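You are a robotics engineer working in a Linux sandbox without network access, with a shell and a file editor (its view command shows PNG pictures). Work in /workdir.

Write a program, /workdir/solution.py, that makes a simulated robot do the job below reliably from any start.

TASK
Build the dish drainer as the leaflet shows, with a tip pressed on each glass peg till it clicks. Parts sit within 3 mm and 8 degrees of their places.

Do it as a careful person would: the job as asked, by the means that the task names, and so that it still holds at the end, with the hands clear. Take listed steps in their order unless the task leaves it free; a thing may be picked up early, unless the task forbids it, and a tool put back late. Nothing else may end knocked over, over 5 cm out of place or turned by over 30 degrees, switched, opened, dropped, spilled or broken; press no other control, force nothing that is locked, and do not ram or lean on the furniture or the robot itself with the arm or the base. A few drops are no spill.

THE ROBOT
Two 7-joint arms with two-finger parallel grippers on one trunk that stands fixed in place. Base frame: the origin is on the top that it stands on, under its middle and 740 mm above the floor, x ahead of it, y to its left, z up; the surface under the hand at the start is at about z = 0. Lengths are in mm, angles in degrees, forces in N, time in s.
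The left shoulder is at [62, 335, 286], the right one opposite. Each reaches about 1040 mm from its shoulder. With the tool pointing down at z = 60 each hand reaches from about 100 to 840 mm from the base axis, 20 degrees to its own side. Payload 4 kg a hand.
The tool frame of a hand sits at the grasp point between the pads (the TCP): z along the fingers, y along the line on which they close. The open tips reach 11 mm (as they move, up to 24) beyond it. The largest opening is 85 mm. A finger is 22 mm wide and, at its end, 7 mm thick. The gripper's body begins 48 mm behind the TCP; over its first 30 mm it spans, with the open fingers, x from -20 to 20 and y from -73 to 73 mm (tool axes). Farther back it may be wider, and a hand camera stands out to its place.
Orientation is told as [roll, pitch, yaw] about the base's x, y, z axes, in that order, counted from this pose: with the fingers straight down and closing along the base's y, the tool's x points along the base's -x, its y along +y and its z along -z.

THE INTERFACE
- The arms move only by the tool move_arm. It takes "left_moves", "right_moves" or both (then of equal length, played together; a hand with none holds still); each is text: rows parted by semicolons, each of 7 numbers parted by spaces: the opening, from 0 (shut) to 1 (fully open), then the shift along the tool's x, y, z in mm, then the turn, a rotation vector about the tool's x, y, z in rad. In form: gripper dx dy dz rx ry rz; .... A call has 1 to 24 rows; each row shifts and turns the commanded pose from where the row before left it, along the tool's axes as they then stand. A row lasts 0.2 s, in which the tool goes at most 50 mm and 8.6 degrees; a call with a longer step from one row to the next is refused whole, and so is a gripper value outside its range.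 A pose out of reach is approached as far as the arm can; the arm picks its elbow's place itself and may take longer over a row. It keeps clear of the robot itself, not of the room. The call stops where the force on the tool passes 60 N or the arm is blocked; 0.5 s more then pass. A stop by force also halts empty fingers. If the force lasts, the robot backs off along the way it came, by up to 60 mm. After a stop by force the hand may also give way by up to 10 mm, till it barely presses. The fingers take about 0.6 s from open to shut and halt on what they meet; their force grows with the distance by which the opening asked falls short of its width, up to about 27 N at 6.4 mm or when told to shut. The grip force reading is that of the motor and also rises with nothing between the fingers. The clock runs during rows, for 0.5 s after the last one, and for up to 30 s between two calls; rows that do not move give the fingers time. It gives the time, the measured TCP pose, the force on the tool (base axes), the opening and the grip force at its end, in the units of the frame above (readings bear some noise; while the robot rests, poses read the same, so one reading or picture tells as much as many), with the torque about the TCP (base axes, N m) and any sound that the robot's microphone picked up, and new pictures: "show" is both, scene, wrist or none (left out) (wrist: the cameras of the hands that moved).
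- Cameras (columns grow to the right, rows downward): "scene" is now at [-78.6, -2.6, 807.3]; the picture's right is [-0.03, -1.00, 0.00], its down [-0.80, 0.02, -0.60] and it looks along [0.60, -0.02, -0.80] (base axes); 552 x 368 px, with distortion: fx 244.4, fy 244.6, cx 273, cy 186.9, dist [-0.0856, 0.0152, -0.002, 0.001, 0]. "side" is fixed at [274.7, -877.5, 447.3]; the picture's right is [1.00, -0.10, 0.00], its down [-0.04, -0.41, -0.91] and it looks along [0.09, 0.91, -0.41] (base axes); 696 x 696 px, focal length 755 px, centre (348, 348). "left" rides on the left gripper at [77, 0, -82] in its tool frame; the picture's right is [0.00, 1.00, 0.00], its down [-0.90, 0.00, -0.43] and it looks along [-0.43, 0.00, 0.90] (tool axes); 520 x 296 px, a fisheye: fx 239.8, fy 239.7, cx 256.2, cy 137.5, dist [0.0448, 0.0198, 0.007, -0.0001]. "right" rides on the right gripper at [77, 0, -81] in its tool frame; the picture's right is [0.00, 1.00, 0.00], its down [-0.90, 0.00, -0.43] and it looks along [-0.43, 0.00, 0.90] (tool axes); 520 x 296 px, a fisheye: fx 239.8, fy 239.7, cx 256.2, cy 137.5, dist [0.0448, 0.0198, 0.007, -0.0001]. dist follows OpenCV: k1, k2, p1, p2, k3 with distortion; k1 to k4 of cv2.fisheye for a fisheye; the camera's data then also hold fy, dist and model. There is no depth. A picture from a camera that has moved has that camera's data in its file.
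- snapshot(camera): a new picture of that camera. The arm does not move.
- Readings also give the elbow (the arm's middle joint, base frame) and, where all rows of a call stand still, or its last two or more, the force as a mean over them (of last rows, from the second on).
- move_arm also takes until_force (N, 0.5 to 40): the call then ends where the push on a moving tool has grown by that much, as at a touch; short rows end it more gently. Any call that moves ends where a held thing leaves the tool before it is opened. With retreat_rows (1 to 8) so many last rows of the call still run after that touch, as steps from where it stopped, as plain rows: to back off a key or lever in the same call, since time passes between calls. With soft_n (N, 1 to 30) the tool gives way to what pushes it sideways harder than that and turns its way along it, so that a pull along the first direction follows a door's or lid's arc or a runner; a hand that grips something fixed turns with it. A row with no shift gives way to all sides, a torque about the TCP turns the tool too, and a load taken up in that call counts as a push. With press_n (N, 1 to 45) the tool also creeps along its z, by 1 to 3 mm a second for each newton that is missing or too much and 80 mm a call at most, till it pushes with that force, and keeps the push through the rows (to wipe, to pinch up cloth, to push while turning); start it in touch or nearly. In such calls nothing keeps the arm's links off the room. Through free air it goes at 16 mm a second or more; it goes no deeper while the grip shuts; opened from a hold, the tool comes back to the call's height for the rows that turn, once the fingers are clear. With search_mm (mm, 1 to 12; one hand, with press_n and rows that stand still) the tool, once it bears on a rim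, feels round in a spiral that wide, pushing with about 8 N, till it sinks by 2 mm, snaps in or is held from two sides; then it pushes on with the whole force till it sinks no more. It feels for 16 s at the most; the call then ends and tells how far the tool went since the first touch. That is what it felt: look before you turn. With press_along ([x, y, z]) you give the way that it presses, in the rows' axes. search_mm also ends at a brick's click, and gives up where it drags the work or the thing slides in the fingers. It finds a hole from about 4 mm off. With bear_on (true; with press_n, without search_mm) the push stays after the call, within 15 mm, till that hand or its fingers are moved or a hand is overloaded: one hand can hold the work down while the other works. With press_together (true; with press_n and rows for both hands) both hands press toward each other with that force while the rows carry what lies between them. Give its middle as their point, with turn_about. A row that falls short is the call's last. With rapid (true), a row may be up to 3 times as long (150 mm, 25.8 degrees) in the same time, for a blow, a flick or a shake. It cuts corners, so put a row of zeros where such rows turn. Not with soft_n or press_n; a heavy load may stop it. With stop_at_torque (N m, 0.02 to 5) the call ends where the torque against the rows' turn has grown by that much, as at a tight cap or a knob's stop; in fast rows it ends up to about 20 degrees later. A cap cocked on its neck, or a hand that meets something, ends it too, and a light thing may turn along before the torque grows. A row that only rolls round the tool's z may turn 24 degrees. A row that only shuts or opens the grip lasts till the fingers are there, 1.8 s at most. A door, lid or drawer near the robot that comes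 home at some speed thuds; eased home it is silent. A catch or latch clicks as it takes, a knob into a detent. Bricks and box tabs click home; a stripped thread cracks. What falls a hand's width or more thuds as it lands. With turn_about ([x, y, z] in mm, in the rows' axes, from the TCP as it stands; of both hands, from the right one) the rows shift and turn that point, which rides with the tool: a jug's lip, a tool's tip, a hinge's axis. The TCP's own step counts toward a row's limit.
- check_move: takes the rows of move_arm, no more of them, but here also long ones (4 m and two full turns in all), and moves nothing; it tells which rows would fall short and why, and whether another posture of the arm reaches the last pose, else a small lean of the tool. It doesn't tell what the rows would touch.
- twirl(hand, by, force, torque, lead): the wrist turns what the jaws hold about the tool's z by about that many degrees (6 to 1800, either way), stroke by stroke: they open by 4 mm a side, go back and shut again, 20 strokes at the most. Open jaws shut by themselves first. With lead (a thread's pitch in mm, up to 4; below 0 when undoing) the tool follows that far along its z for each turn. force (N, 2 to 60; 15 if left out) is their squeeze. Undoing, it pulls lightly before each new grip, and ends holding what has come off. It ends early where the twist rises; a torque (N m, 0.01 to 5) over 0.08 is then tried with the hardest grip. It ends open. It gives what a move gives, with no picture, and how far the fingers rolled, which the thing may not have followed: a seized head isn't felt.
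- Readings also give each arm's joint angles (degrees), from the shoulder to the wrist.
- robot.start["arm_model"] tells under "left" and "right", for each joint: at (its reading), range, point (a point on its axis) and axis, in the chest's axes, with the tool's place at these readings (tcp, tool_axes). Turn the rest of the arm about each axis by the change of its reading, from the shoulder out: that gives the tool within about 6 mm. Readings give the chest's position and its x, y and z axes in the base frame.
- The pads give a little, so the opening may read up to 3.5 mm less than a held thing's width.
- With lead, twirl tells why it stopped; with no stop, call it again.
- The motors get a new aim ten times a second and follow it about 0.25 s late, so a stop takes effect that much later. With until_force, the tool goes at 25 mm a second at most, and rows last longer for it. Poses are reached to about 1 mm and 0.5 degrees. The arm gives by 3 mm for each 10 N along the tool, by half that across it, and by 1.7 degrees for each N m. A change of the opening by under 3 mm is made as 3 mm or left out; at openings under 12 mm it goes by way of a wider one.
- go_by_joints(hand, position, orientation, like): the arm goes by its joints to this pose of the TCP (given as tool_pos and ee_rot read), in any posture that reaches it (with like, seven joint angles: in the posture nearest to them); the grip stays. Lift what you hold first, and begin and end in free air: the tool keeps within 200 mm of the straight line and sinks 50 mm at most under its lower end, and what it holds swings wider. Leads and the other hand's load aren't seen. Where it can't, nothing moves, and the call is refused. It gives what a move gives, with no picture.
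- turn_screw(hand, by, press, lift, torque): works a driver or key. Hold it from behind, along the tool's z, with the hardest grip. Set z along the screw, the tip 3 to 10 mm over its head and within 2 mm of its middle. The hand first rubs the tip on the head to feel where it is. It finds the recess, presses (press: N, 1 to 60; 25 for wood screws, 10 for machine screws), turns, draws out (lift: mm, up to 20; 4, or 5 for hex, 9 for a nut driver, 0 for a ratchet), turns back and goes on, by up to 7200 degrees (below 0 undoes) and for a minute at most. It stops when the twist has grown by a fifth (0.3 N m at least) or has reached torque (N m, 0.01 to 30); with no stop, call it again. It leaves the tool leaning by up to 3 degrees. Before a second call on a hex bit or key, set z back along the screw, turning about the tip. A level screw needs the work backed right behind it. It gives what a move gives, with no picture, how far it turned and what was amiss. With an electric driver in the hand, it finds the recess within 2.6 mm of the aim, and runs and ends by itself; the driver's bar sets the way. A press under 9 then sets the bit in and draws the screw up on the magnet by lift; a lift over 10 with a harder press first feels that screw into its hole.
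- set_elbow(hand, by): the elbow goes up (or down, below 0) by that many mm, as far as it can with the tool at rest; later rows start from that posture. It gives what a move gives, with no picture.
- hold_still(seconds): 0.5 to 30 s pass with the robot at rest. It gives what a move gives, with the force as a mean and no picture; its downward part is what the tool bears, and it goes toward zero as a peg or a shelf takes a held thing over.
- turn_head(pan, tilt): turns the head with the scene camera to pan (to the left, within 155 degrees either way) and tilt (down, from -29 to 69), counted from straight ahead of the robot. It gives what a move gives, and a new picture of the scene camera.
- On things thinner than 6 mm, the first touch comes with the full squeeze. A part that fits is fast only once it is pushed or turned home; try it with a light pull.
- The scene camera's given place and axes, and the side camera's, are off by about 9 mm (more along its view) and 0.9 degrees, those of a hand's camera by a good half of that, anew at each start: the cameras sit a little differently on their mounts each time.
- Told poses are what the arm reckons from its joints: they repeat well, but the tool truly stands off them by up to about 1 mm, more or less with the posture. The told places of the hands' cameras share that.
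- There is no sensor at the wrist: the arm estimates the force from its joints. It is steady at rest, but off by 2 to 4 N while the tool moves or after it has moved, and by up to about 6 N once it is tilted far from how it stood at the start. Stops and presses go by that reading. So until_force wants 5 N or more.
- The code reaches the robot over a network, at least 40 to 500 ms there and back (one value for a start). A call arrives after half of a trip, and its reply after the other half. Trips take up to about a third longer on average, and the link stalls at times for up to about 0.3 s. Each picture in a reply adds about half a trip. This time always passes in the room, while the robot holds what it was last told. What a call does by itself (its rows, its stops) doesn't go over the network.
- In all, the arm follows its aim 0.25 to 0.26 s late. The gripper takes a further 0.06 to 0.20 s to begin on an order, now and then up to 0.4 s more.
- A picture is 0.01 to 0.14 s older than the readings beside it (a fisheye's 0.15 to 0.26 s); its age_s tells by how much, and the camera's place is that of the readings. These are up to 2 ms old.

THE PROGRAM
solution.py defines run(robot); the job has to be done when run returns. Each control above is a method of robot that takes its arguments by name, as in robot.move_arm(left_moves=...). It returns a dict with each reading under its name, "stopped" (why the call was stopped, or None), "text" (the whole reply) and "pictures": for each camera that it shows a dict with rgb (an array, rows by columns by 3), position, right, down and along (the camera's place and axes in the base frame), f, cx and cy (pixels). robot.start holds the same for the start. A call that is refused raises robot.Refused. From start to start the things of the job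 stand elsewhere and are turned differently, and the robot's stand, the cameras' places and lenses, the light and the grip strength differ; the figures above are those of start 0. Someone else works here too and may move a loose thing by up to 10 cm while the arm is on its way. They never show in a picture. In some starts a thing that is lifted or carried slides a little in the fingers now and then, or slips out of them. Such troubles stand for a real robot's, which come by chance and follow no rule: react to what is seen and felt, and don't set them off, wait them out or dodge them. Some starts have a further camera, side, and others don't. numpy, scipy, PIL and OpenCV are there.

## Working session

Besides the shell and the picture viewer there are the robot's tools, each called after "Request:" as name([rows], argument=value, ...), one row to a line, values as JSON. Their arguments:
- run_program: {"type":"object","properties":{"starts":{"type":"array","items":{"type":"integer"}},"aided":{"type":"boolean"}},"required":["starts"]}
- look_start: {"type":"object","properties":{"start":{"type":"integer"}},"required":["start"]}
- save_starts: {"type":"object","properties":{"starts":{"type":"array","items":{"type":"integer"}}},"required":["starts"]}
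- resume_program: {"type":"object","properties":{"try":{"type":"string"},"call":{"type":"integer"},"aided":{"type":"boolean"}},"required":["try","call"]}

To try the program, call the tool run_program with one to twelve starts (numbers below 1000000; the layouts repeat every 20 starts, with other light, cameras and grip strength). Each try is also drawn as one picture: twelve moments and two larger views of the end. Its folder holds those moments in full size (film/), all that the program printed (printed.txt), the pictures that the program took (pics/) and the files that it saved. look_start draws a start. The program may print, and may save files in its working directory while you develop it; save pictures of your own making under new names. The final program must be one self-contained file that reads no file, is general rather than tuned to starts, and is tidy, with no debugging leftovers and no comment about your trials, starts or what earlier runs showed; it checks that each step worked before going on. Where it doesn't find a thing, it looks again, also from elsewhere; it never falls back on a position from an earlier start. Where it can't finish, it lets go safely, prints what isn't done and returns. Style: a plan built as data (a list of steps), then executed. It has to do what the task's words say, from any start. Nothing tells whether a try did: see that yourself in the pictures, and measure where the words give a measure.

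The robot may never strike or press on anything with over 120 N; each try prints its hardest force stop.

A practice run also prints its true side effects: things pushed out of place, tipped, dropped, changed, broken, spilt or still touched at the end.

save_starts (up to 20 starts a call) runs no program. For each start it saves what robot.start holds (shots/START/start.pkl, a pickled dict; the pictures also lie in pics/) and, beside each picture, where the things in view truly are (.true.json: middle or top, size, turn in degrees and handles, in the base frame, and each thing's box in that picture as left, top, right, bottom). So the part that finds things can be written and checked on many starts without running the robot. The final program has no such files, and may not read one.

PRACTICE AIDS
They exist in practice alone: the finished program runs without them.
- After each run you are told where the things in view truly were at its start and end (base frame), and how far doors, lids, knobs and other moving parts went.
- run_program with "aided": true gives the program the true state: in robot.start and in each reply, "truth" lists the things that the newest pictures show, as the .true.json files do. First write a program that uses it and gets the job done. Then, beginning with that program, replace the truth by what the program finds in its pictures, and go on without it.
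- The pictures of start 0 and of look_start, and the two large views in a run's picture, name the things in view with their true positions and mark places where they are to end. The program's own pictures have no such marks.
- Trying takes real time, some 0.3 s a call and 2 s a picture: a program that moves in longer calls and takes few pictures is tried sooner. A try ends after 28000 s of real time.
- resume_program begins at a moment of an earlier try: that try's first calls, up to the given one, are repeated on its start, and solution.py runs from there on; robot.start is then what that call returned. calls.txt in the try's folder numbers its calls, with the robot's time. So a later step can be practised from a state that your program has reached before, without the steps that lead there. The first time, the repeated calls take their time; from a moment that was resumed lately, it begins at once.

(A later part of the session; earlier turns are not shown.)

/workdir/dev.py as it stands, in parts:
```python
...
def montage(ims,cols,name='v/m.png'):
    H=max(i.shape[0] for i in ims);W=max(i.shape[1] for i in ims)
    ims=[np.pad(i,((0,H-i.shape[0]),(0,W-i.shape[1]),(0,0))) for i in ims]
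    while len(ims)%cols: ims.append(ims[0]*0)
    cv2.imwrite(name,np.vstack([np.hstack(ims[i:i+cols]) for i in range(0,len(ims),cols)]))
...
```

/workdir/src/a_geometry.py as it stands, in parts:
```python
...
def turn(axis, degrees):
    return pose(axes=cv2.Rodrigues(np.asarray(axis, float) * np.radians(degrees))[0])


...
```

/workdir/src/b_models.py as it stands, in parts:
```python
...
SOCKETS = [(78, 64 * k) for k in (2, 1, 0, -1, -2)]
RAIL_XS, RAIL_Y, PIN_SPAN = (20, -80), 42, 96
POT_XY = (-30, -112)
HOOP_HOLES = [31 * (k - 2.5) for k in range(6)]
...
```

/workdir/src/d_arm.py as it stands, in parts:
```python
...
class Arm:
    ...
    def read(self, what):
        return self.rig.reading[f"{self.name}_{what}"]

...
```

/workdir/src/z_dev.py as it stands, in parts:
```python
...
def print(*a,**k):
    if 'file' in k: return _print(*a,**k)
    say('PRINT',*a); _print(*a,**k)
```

View /workdir/v/end0.png

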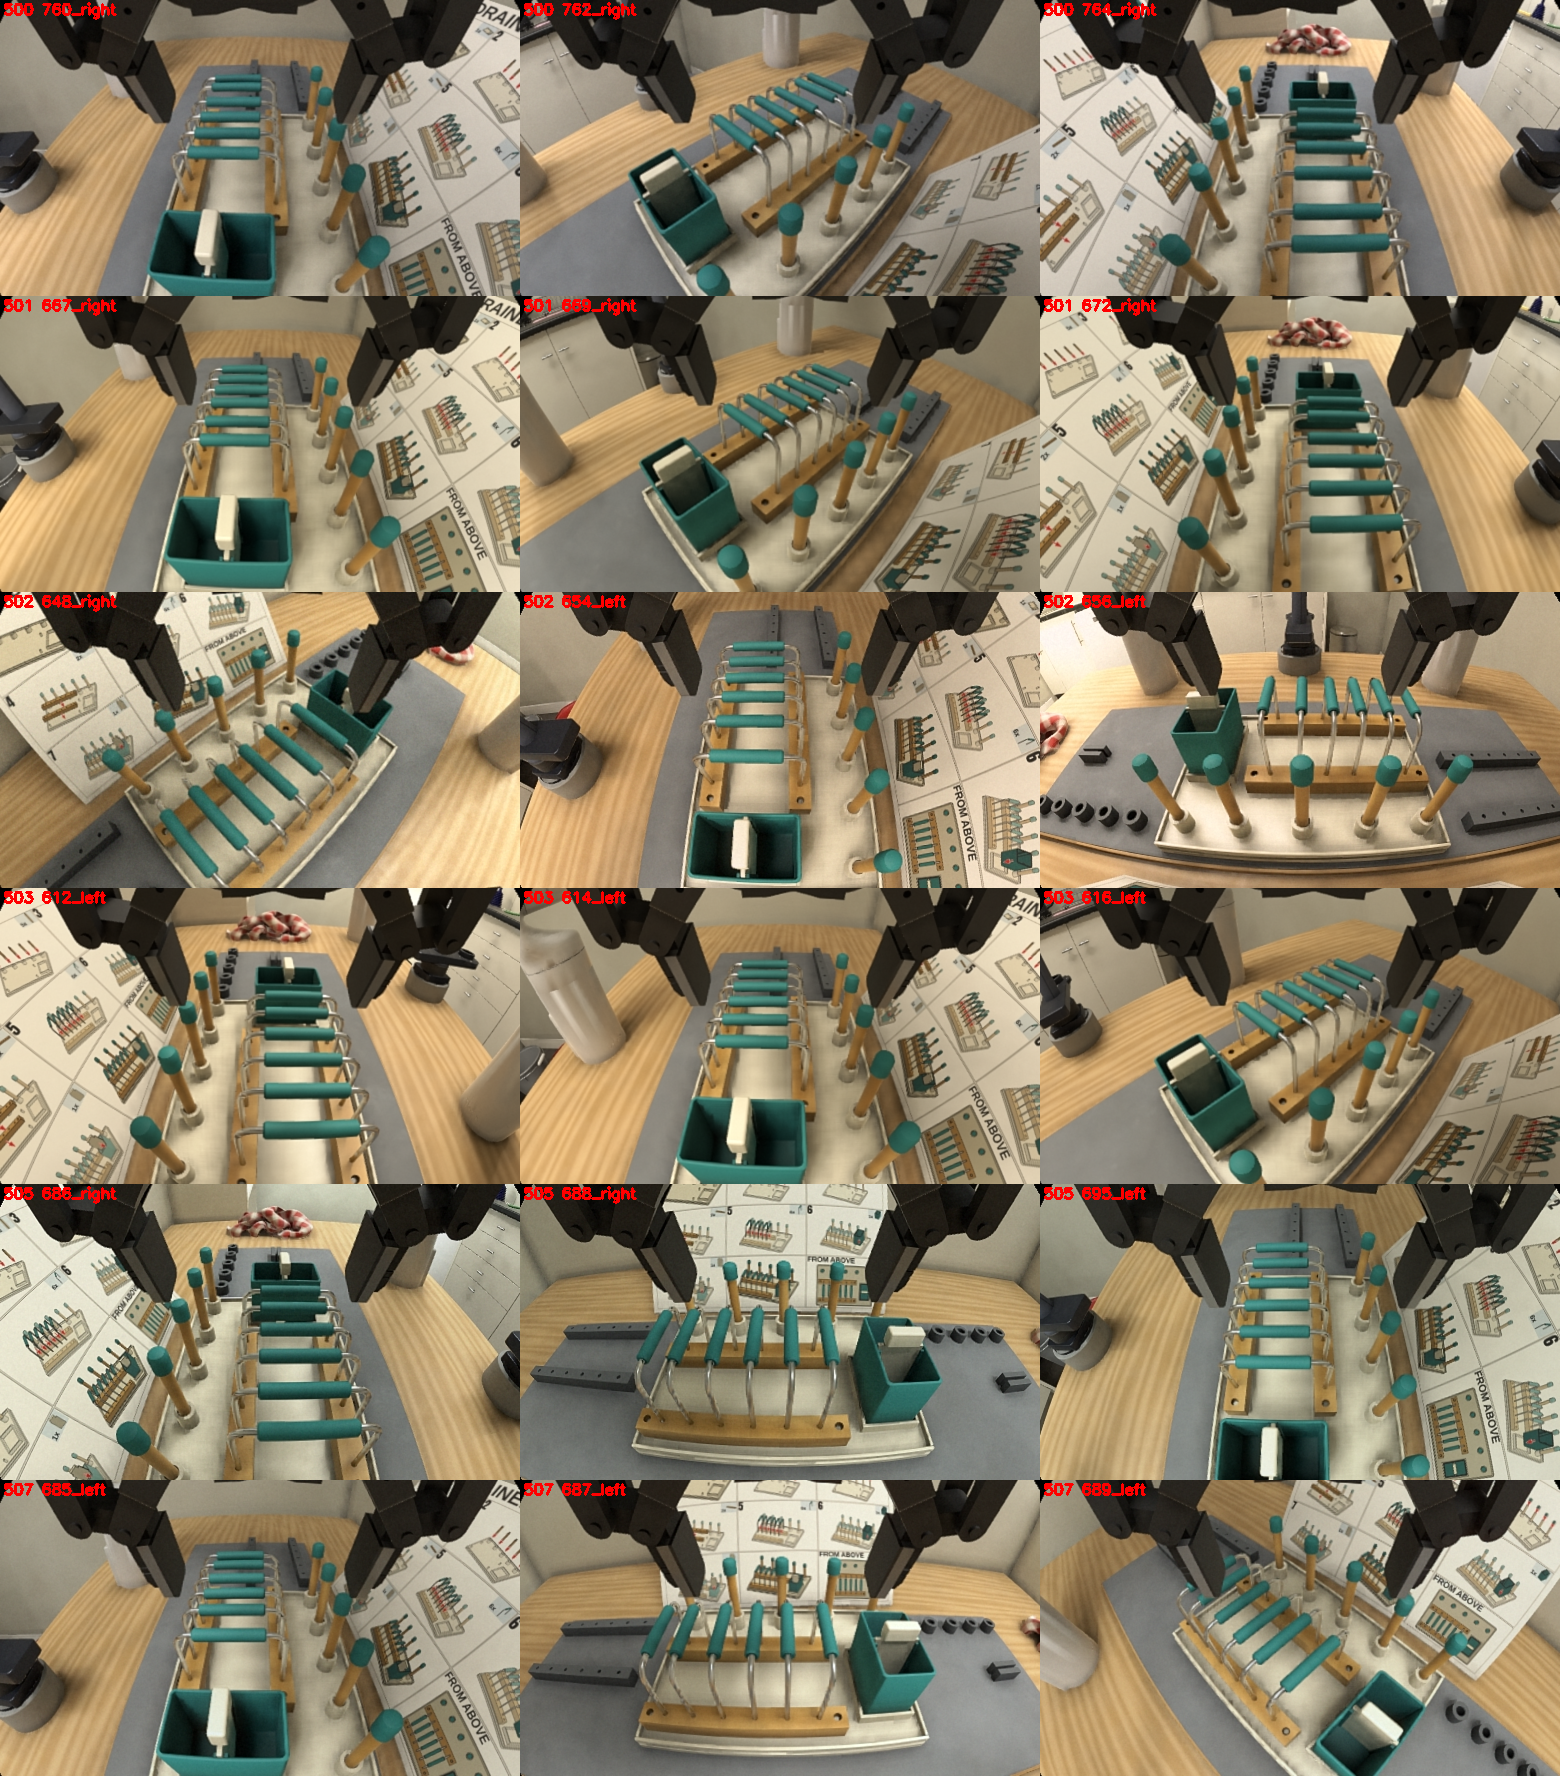

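View /workdir/v/end1.png

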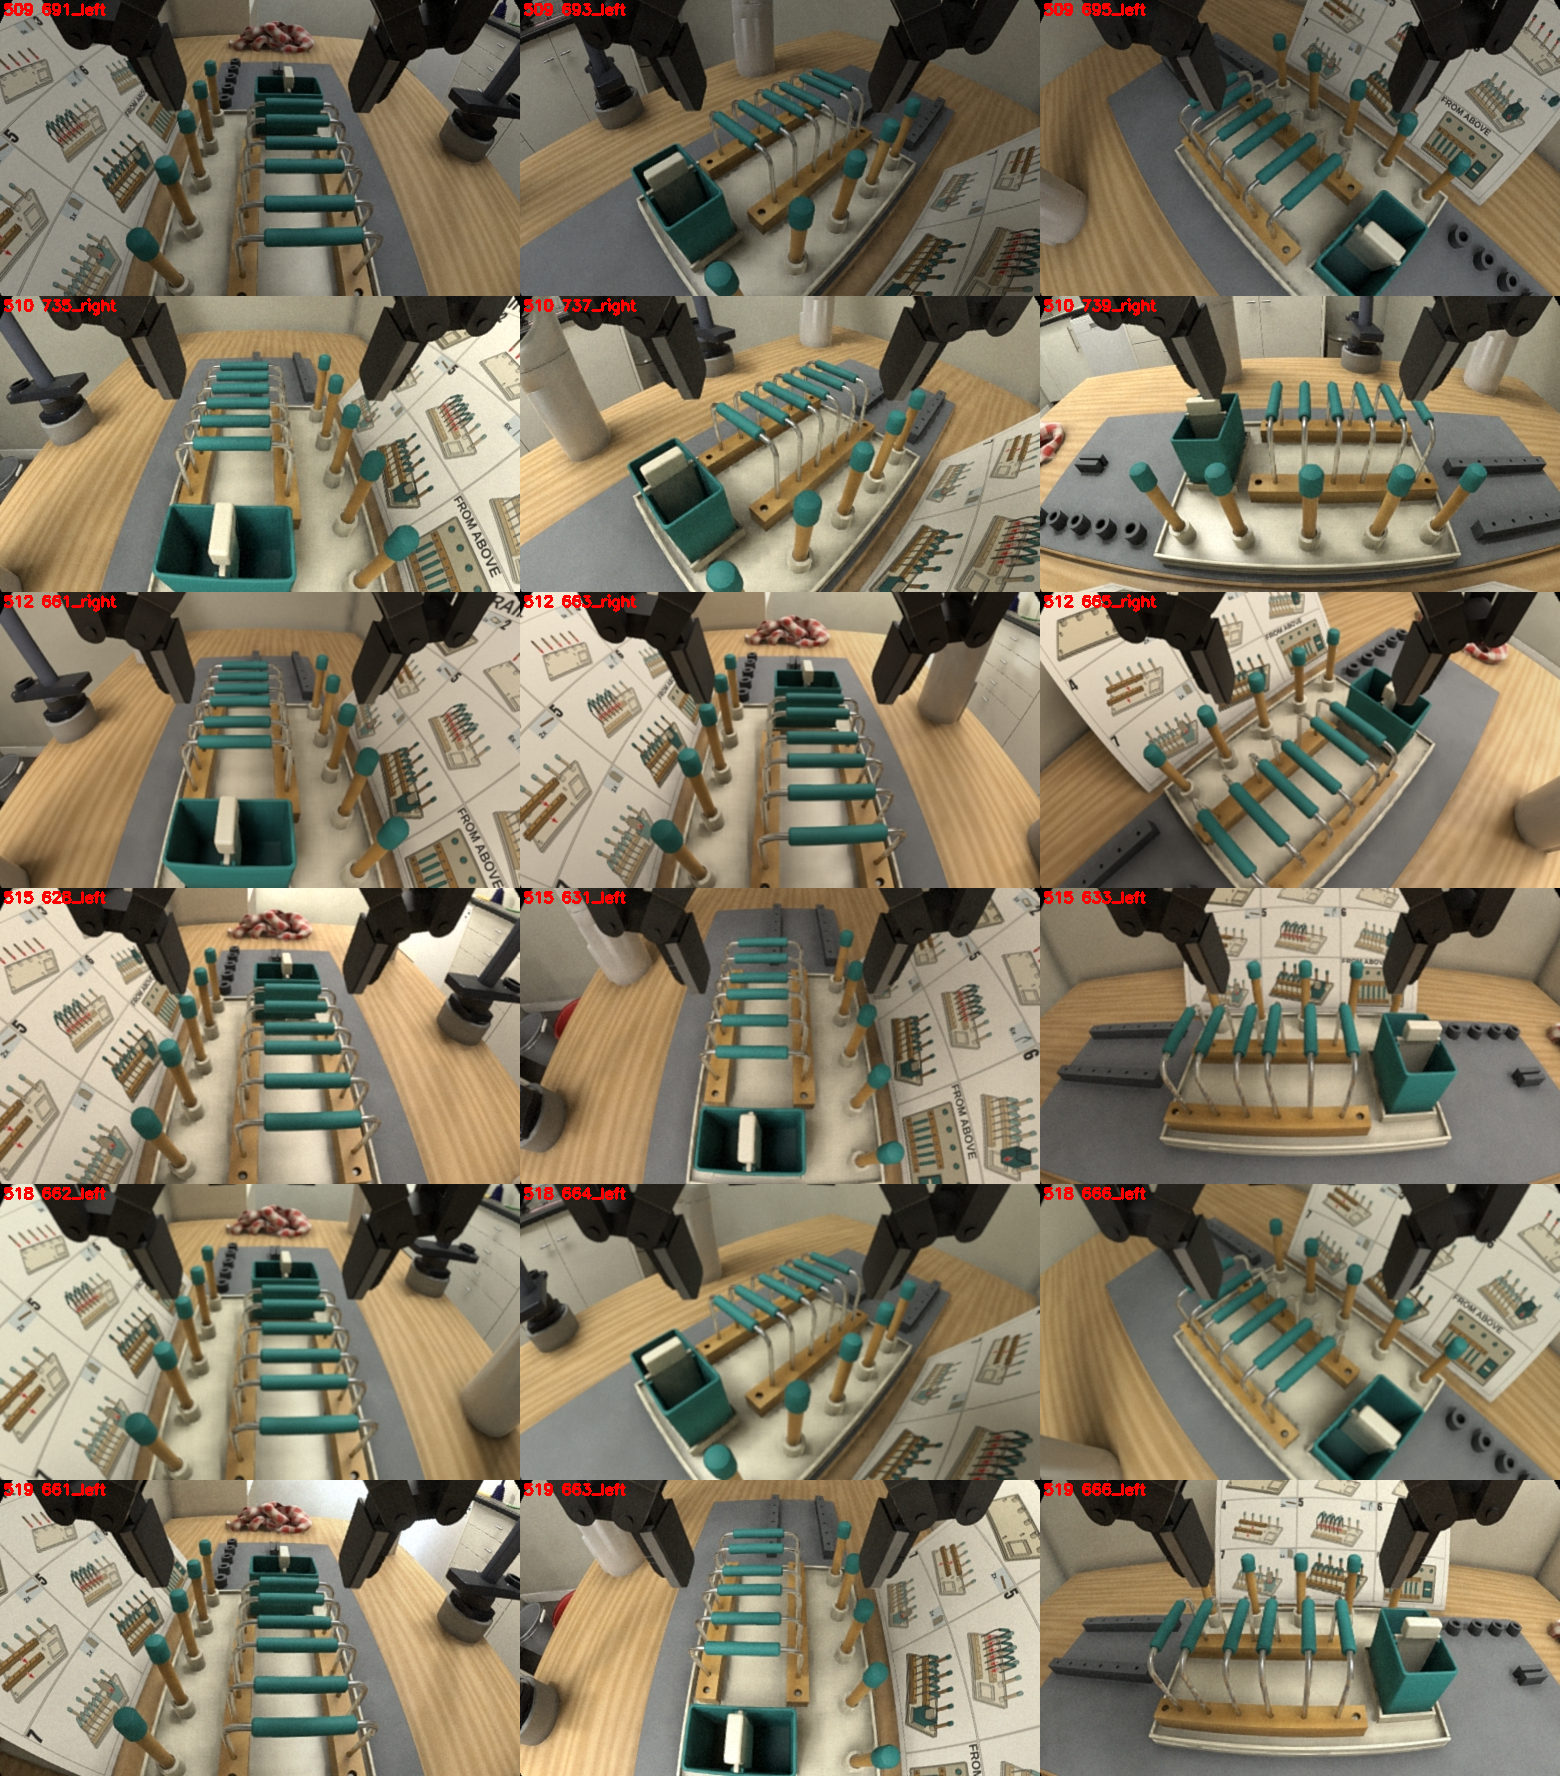

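View /workdir/v/end2.png

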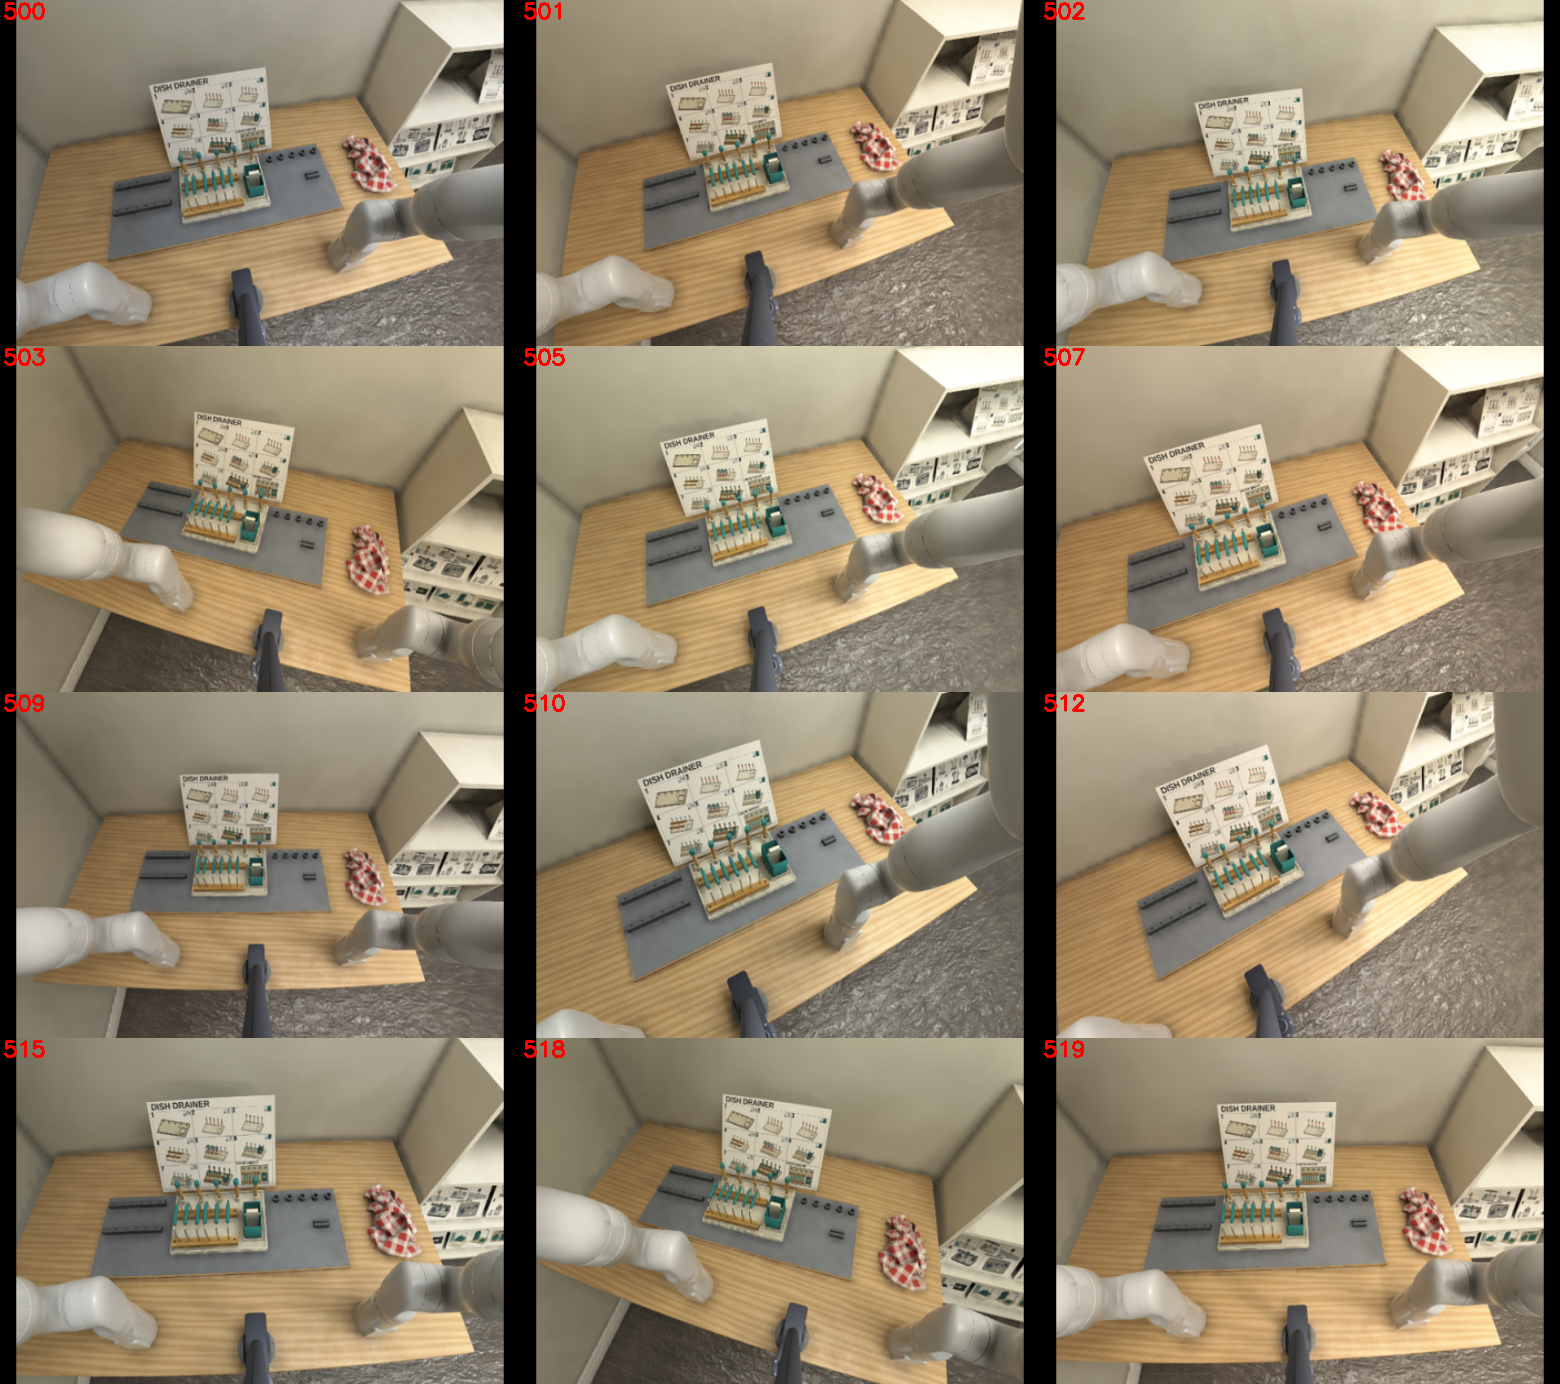

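```bash
cd /workdir && export OMP_NUM_THREADS=1 OPENBLAS_NUM_THREADS=1; cat > t71.py <<'E'
exec(open('dev.py').read())
# end truth of batch 026: kit origin at the start; rails, hoops, pegs, pot, divider (x, y)
D={500:((386,10),[(406,52),(306,52)],[(355,128),(355,100),(356,66),(356,35),(356,5),(356,-24)],[(464,138),(464,74),(464,10),(464,-54),(464,-118)],(356,-102),(355,-102)),
501:((386,-40),[(406,2),(306,3)],[(355,78),(355,47),(355,18),(355,-12),(355,-44),(355,-74)],[(464,88),(464,24),(464,-40),(464,-104),(464,-168)],(357,-152),(357,-153)),
502:((336,10),[(356,52),(256,52)],[(305,128),(305,97),(305,68),(306,38),(305,7),(305,-27)],[(414,138),(414,74),(414,10),(414,-54),(414,-118)],(306,-102),(307,-102)),
503:((386,260),[(405,301),(305,302)],[(355,379),(355,348),(354,317),(354,286),(354,254),(354,224)],[(464,386),(463,322),(462,258),(462,194),(461,130)],(353,147),(353,146)),
505:((386,-40),[(406,2),(306,2)],[(355,78),(355,48),(355,16),(355,-15),(355,-46),(356,-77)],[(464,88),(464,24),(464,-40),(464,-104),(464,-168)],(356,-152),(357,-152)),
507:((336,60),[(354,101),(254,102)],[(305,177),(305,148),(304,116),(304,85),(304,55),(303,22)],[(414,186),(413,122),(412,58),(411,-6),(411,-70)],(303,-53),(303,-53)),
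509:((386,110),[(406,152),(306,152)],[(355,228),(355,200),(355,166),(355,137),(355,104),(356,73)],[(464,238),(464,174),(464,110),(464,46),(464,-18)],(356,-2),(357,-3)),
510:((386,-140),[(405,-99),(305,-98)],[(355,-21),(355,-52),(354,-83),(354,-114),(354,-145),(354,-176)],[(464,-14),(463,-78),(462,-142),(462,-206),(462,-270)],(354,-253),(355,-254)),
512:((386,-140),[(405,-99),(305,-98)],[(355,-19),(355,-52),(355,-83),(355,-112),(355,-146),(354,-176)],[(464,-13),(464,-77),(463,-141),(463,-205),(463,-269)],(355,-253),(355,-253)),
515:((386,110),[(406,152),(306,152)],[(355,231),(355,198),(355,166),(355,138),(355,106),(355,73)],[(464,238),(464,174),(464,110),(464,46),(464,-18)],(356,-2),(357,-3)),
518:((386,260),[(406,302),(306,302)],[(356,380),(356,347),(356,319),(355,287),(355,254),(356,225)],[(464,388),(464,324),(464,260),(464,196),(464,132)],(356,148),(356,147)),
519:((386,110),[(406,152),(306,152)],[(356,231),(356,200),(356,166),(355,137),(355,104),(355,73)],[(464,238),(464,174),(464,110),(464,46),(464,-18)],(356,-3),(356,-3))}
N=np.array([(x,RAIL_Y) for x in RAIL_XS]+[(-30,RAIL_Y+y) for y in HOOP_HOLES[::-1]]+SOCKETS+[POT_XY]*2,float); fixed=[0,1,8,9,10,11,12]
for s,(o,r,h,p,pot,d) in D.items():
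    P=np.array(r+h+p+[pot,d],float); a,b=N[fixed]-N[fixed].mean(0),P[fixed]-P[fixed].mean(0)
    yaw=np.degrees(np.arctan2((a[:,0]*b[:,1]-a[:,1]*b[:,0]).sum(),(a*b).sum())); R=turn(Z,yaw)[:2,:2]; t=P[fixed].mean(0)-R@N[fixed].mean(0)
    print(s,'worst on the tray %.1f'%np.linalg.norm(P-N@R.T-t,axis=1).max(),'tray moved %.1f mm %.2f deg'%(np.linalg.norm(t-o),yaw),'worst from first tray pose %.1f'%np.linalg.norm(P-N-o,axis=1).max())
ims=[]
for r in sorted(glob.glob('runs/026_*')):
    hit=[]
    for f in sorted(glob.glob(r+'/pics/*_left.png')+glob.glob(r+'/pics/*_right.png')):
        im=cv2.imread(f)[::-1,::-1]; g=im[35:85,252:276].max(2)
        if (g<75).mean()>0.9: hit.append(f.split('/')[-1][:-4]); x=np.ascontiguousarray(im[:220,130:400]); cv2.putText(x,r[-3:]+' '+hit[-1],(3,14),0,.5,(0,0,255),2); ims.append(x)
    print(r,'shut fingers:',hit)
if ims: montage(ims[:24],6)
E
python3 t71.py
```

```text
500 worst on the tray 1.8 tray moved 0.0 mm -0.00 deg worst from first tray pose 1.8
501 worst on the tray 2.2 tray moved 0.2 mm -0.11 deg worst from first tray pose 1.8
502 worst on the tray 1.8 tray moved 0.0 mm -0.00 deg worst from first tray pose 1.8
503 worst on the tray 1.3 tray moved 1.9 mm -0.67 deg worst from first tray pose 3.6
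505 worst on the tray 1.8 tray moved 0.0 mm -0.00 deg worst from first tray pose 1.8
507 worst on the tray 1.9 tray moved 2.2 mm -0.69 deg worst from first tray pose 3.9
509 worst on the tray 1.8 tray moved 0.0 mm -0.00 deg worst from first tray pose 1.8
510 worst on the tray 1.9 tray moved 1.8 mm -0.55 deg worst from first tray pose 2.8
512 worst on the tray 2.2 tray moved 1.0 mm -0.26 deg worst from first tray pose 2.1
515 worst on the tray 1.8 tray moved 0.0 mm -0.00 deg worst from first tray pose 1.8
518 worst on the tray 1.8 tray moved 0.0 mm -0.00 deg worst from first tray pose 1.8
519 worst on the tray 1.8 tray moved 0.0 mm -0.00 deg worst from first tray pose 1.8
runs/026_start500 shut fingers: ['119_right', '713_left', '715_left']
runs/026_start501 shut fingers: ['056_right', '058_right', '063_right', '083_right', '085_right', '107_right', '110_right', '132_right', '158_right', '166_right', '628_left', '630_left']
runs/026_start502 shut fingers: ['049_right', '051_right', '057_right', '101_right', '104_right', '126_right', '128_right', '152_right', '608_left', '610_left']
runs/026_start503 shut fingers: ['564_left', '566_left', '572_left', '577_left']
runs/026_start505 shut fingers: ['052_right', '054_right', '102_right', '118_right', '127_right', '129_right', '151_right', '158_right', '162_right', '647_left', '649_left']
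runs/026_start507 shut fingers: ['067_right', '070_right', '092_right', '095_right', '117_right', '119_right', '141_right', '143_right', '148_right', '638_left']
runs/026_start509 shut fingers: ['104_right', '106_right', '128_right', '130_right', '135_right', '137_right', '156_right', '158_right', '166_right', '653_left', '655_left']
runs/026_start510 shut fingers: ['056_right', '059_right', '064_right', '111_right', '159_right', '442_right', '680_right', '682_right']
runs/026_start512 shut fingers: ['053_right', '055_right', '079_right', '081_right', '103_right', '106_right', '128_right', '130_right', '152_right', '265_right', '614_right', '616_right']
runs/026_start515 shut fingers: ['055_left', '057_left', '081_left', '083_left', '105_left', '108_left', '590_left', '592_left']
runs/026_start518 shut fingers: ['053_left', '056_left', '106_left', '152_left', '154_left', '172_left', '615_left', '617_left']
runs/026_start519 shut fingers: ['049_right', '051_right', '075_right', '078_right', '101_right', '103_right', '125_right', '127_right', '159_right', '623_left', '625_left']
```

```bash
cd /workdir && cat > t72.py <<'E'
import cv2,glob,numpy as np
def montage(ims,cols,name='v/m.png'):
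    while len(ims)%cols: ims.append(ims[0]*0)
    cv2.imwrite(name,np.vstack([np.hstack(ims[i:i+cols]) for i in range(0,len(ims),cols)]))
def tile(r,n):
    f=glob.glob(f'runs/026_start{r}/pics/{n:03d}_*.png')[0]; x=np.ascontiguousarray(cv2.imread(f)[::-1,::-1][:230,130:390]); cv2.putText(x,f'{r} {n}',(3,14),0,.5,(0,0,255),2); return x
ims=[tile(*k) for k in [(501,166),(505,162),(509,166),(510,442),(512,265),(519,159)]]
ns=sorted(int(f.split('/')[-1][:3]) for f in glob.glob('runs/026_start518/pics/*.png') if 'scene' not in f and 'side' not in f)
ims+=[tile(518,n) for n in [n for n in ns if n>=160][:18]]
montage(ims,6)
E
python3 t72.py; grep -l -i "press_home" runs/02[12]*/log.txt 2>/dev/null | head; grep -n "press_home\|PRESS" src/z_dev.py | head -3
```

```text
79:@_wrap(Handler,'press_home')
80:def _(old,s,part): say('  PRESS_HOME'); return old(s,part)
```

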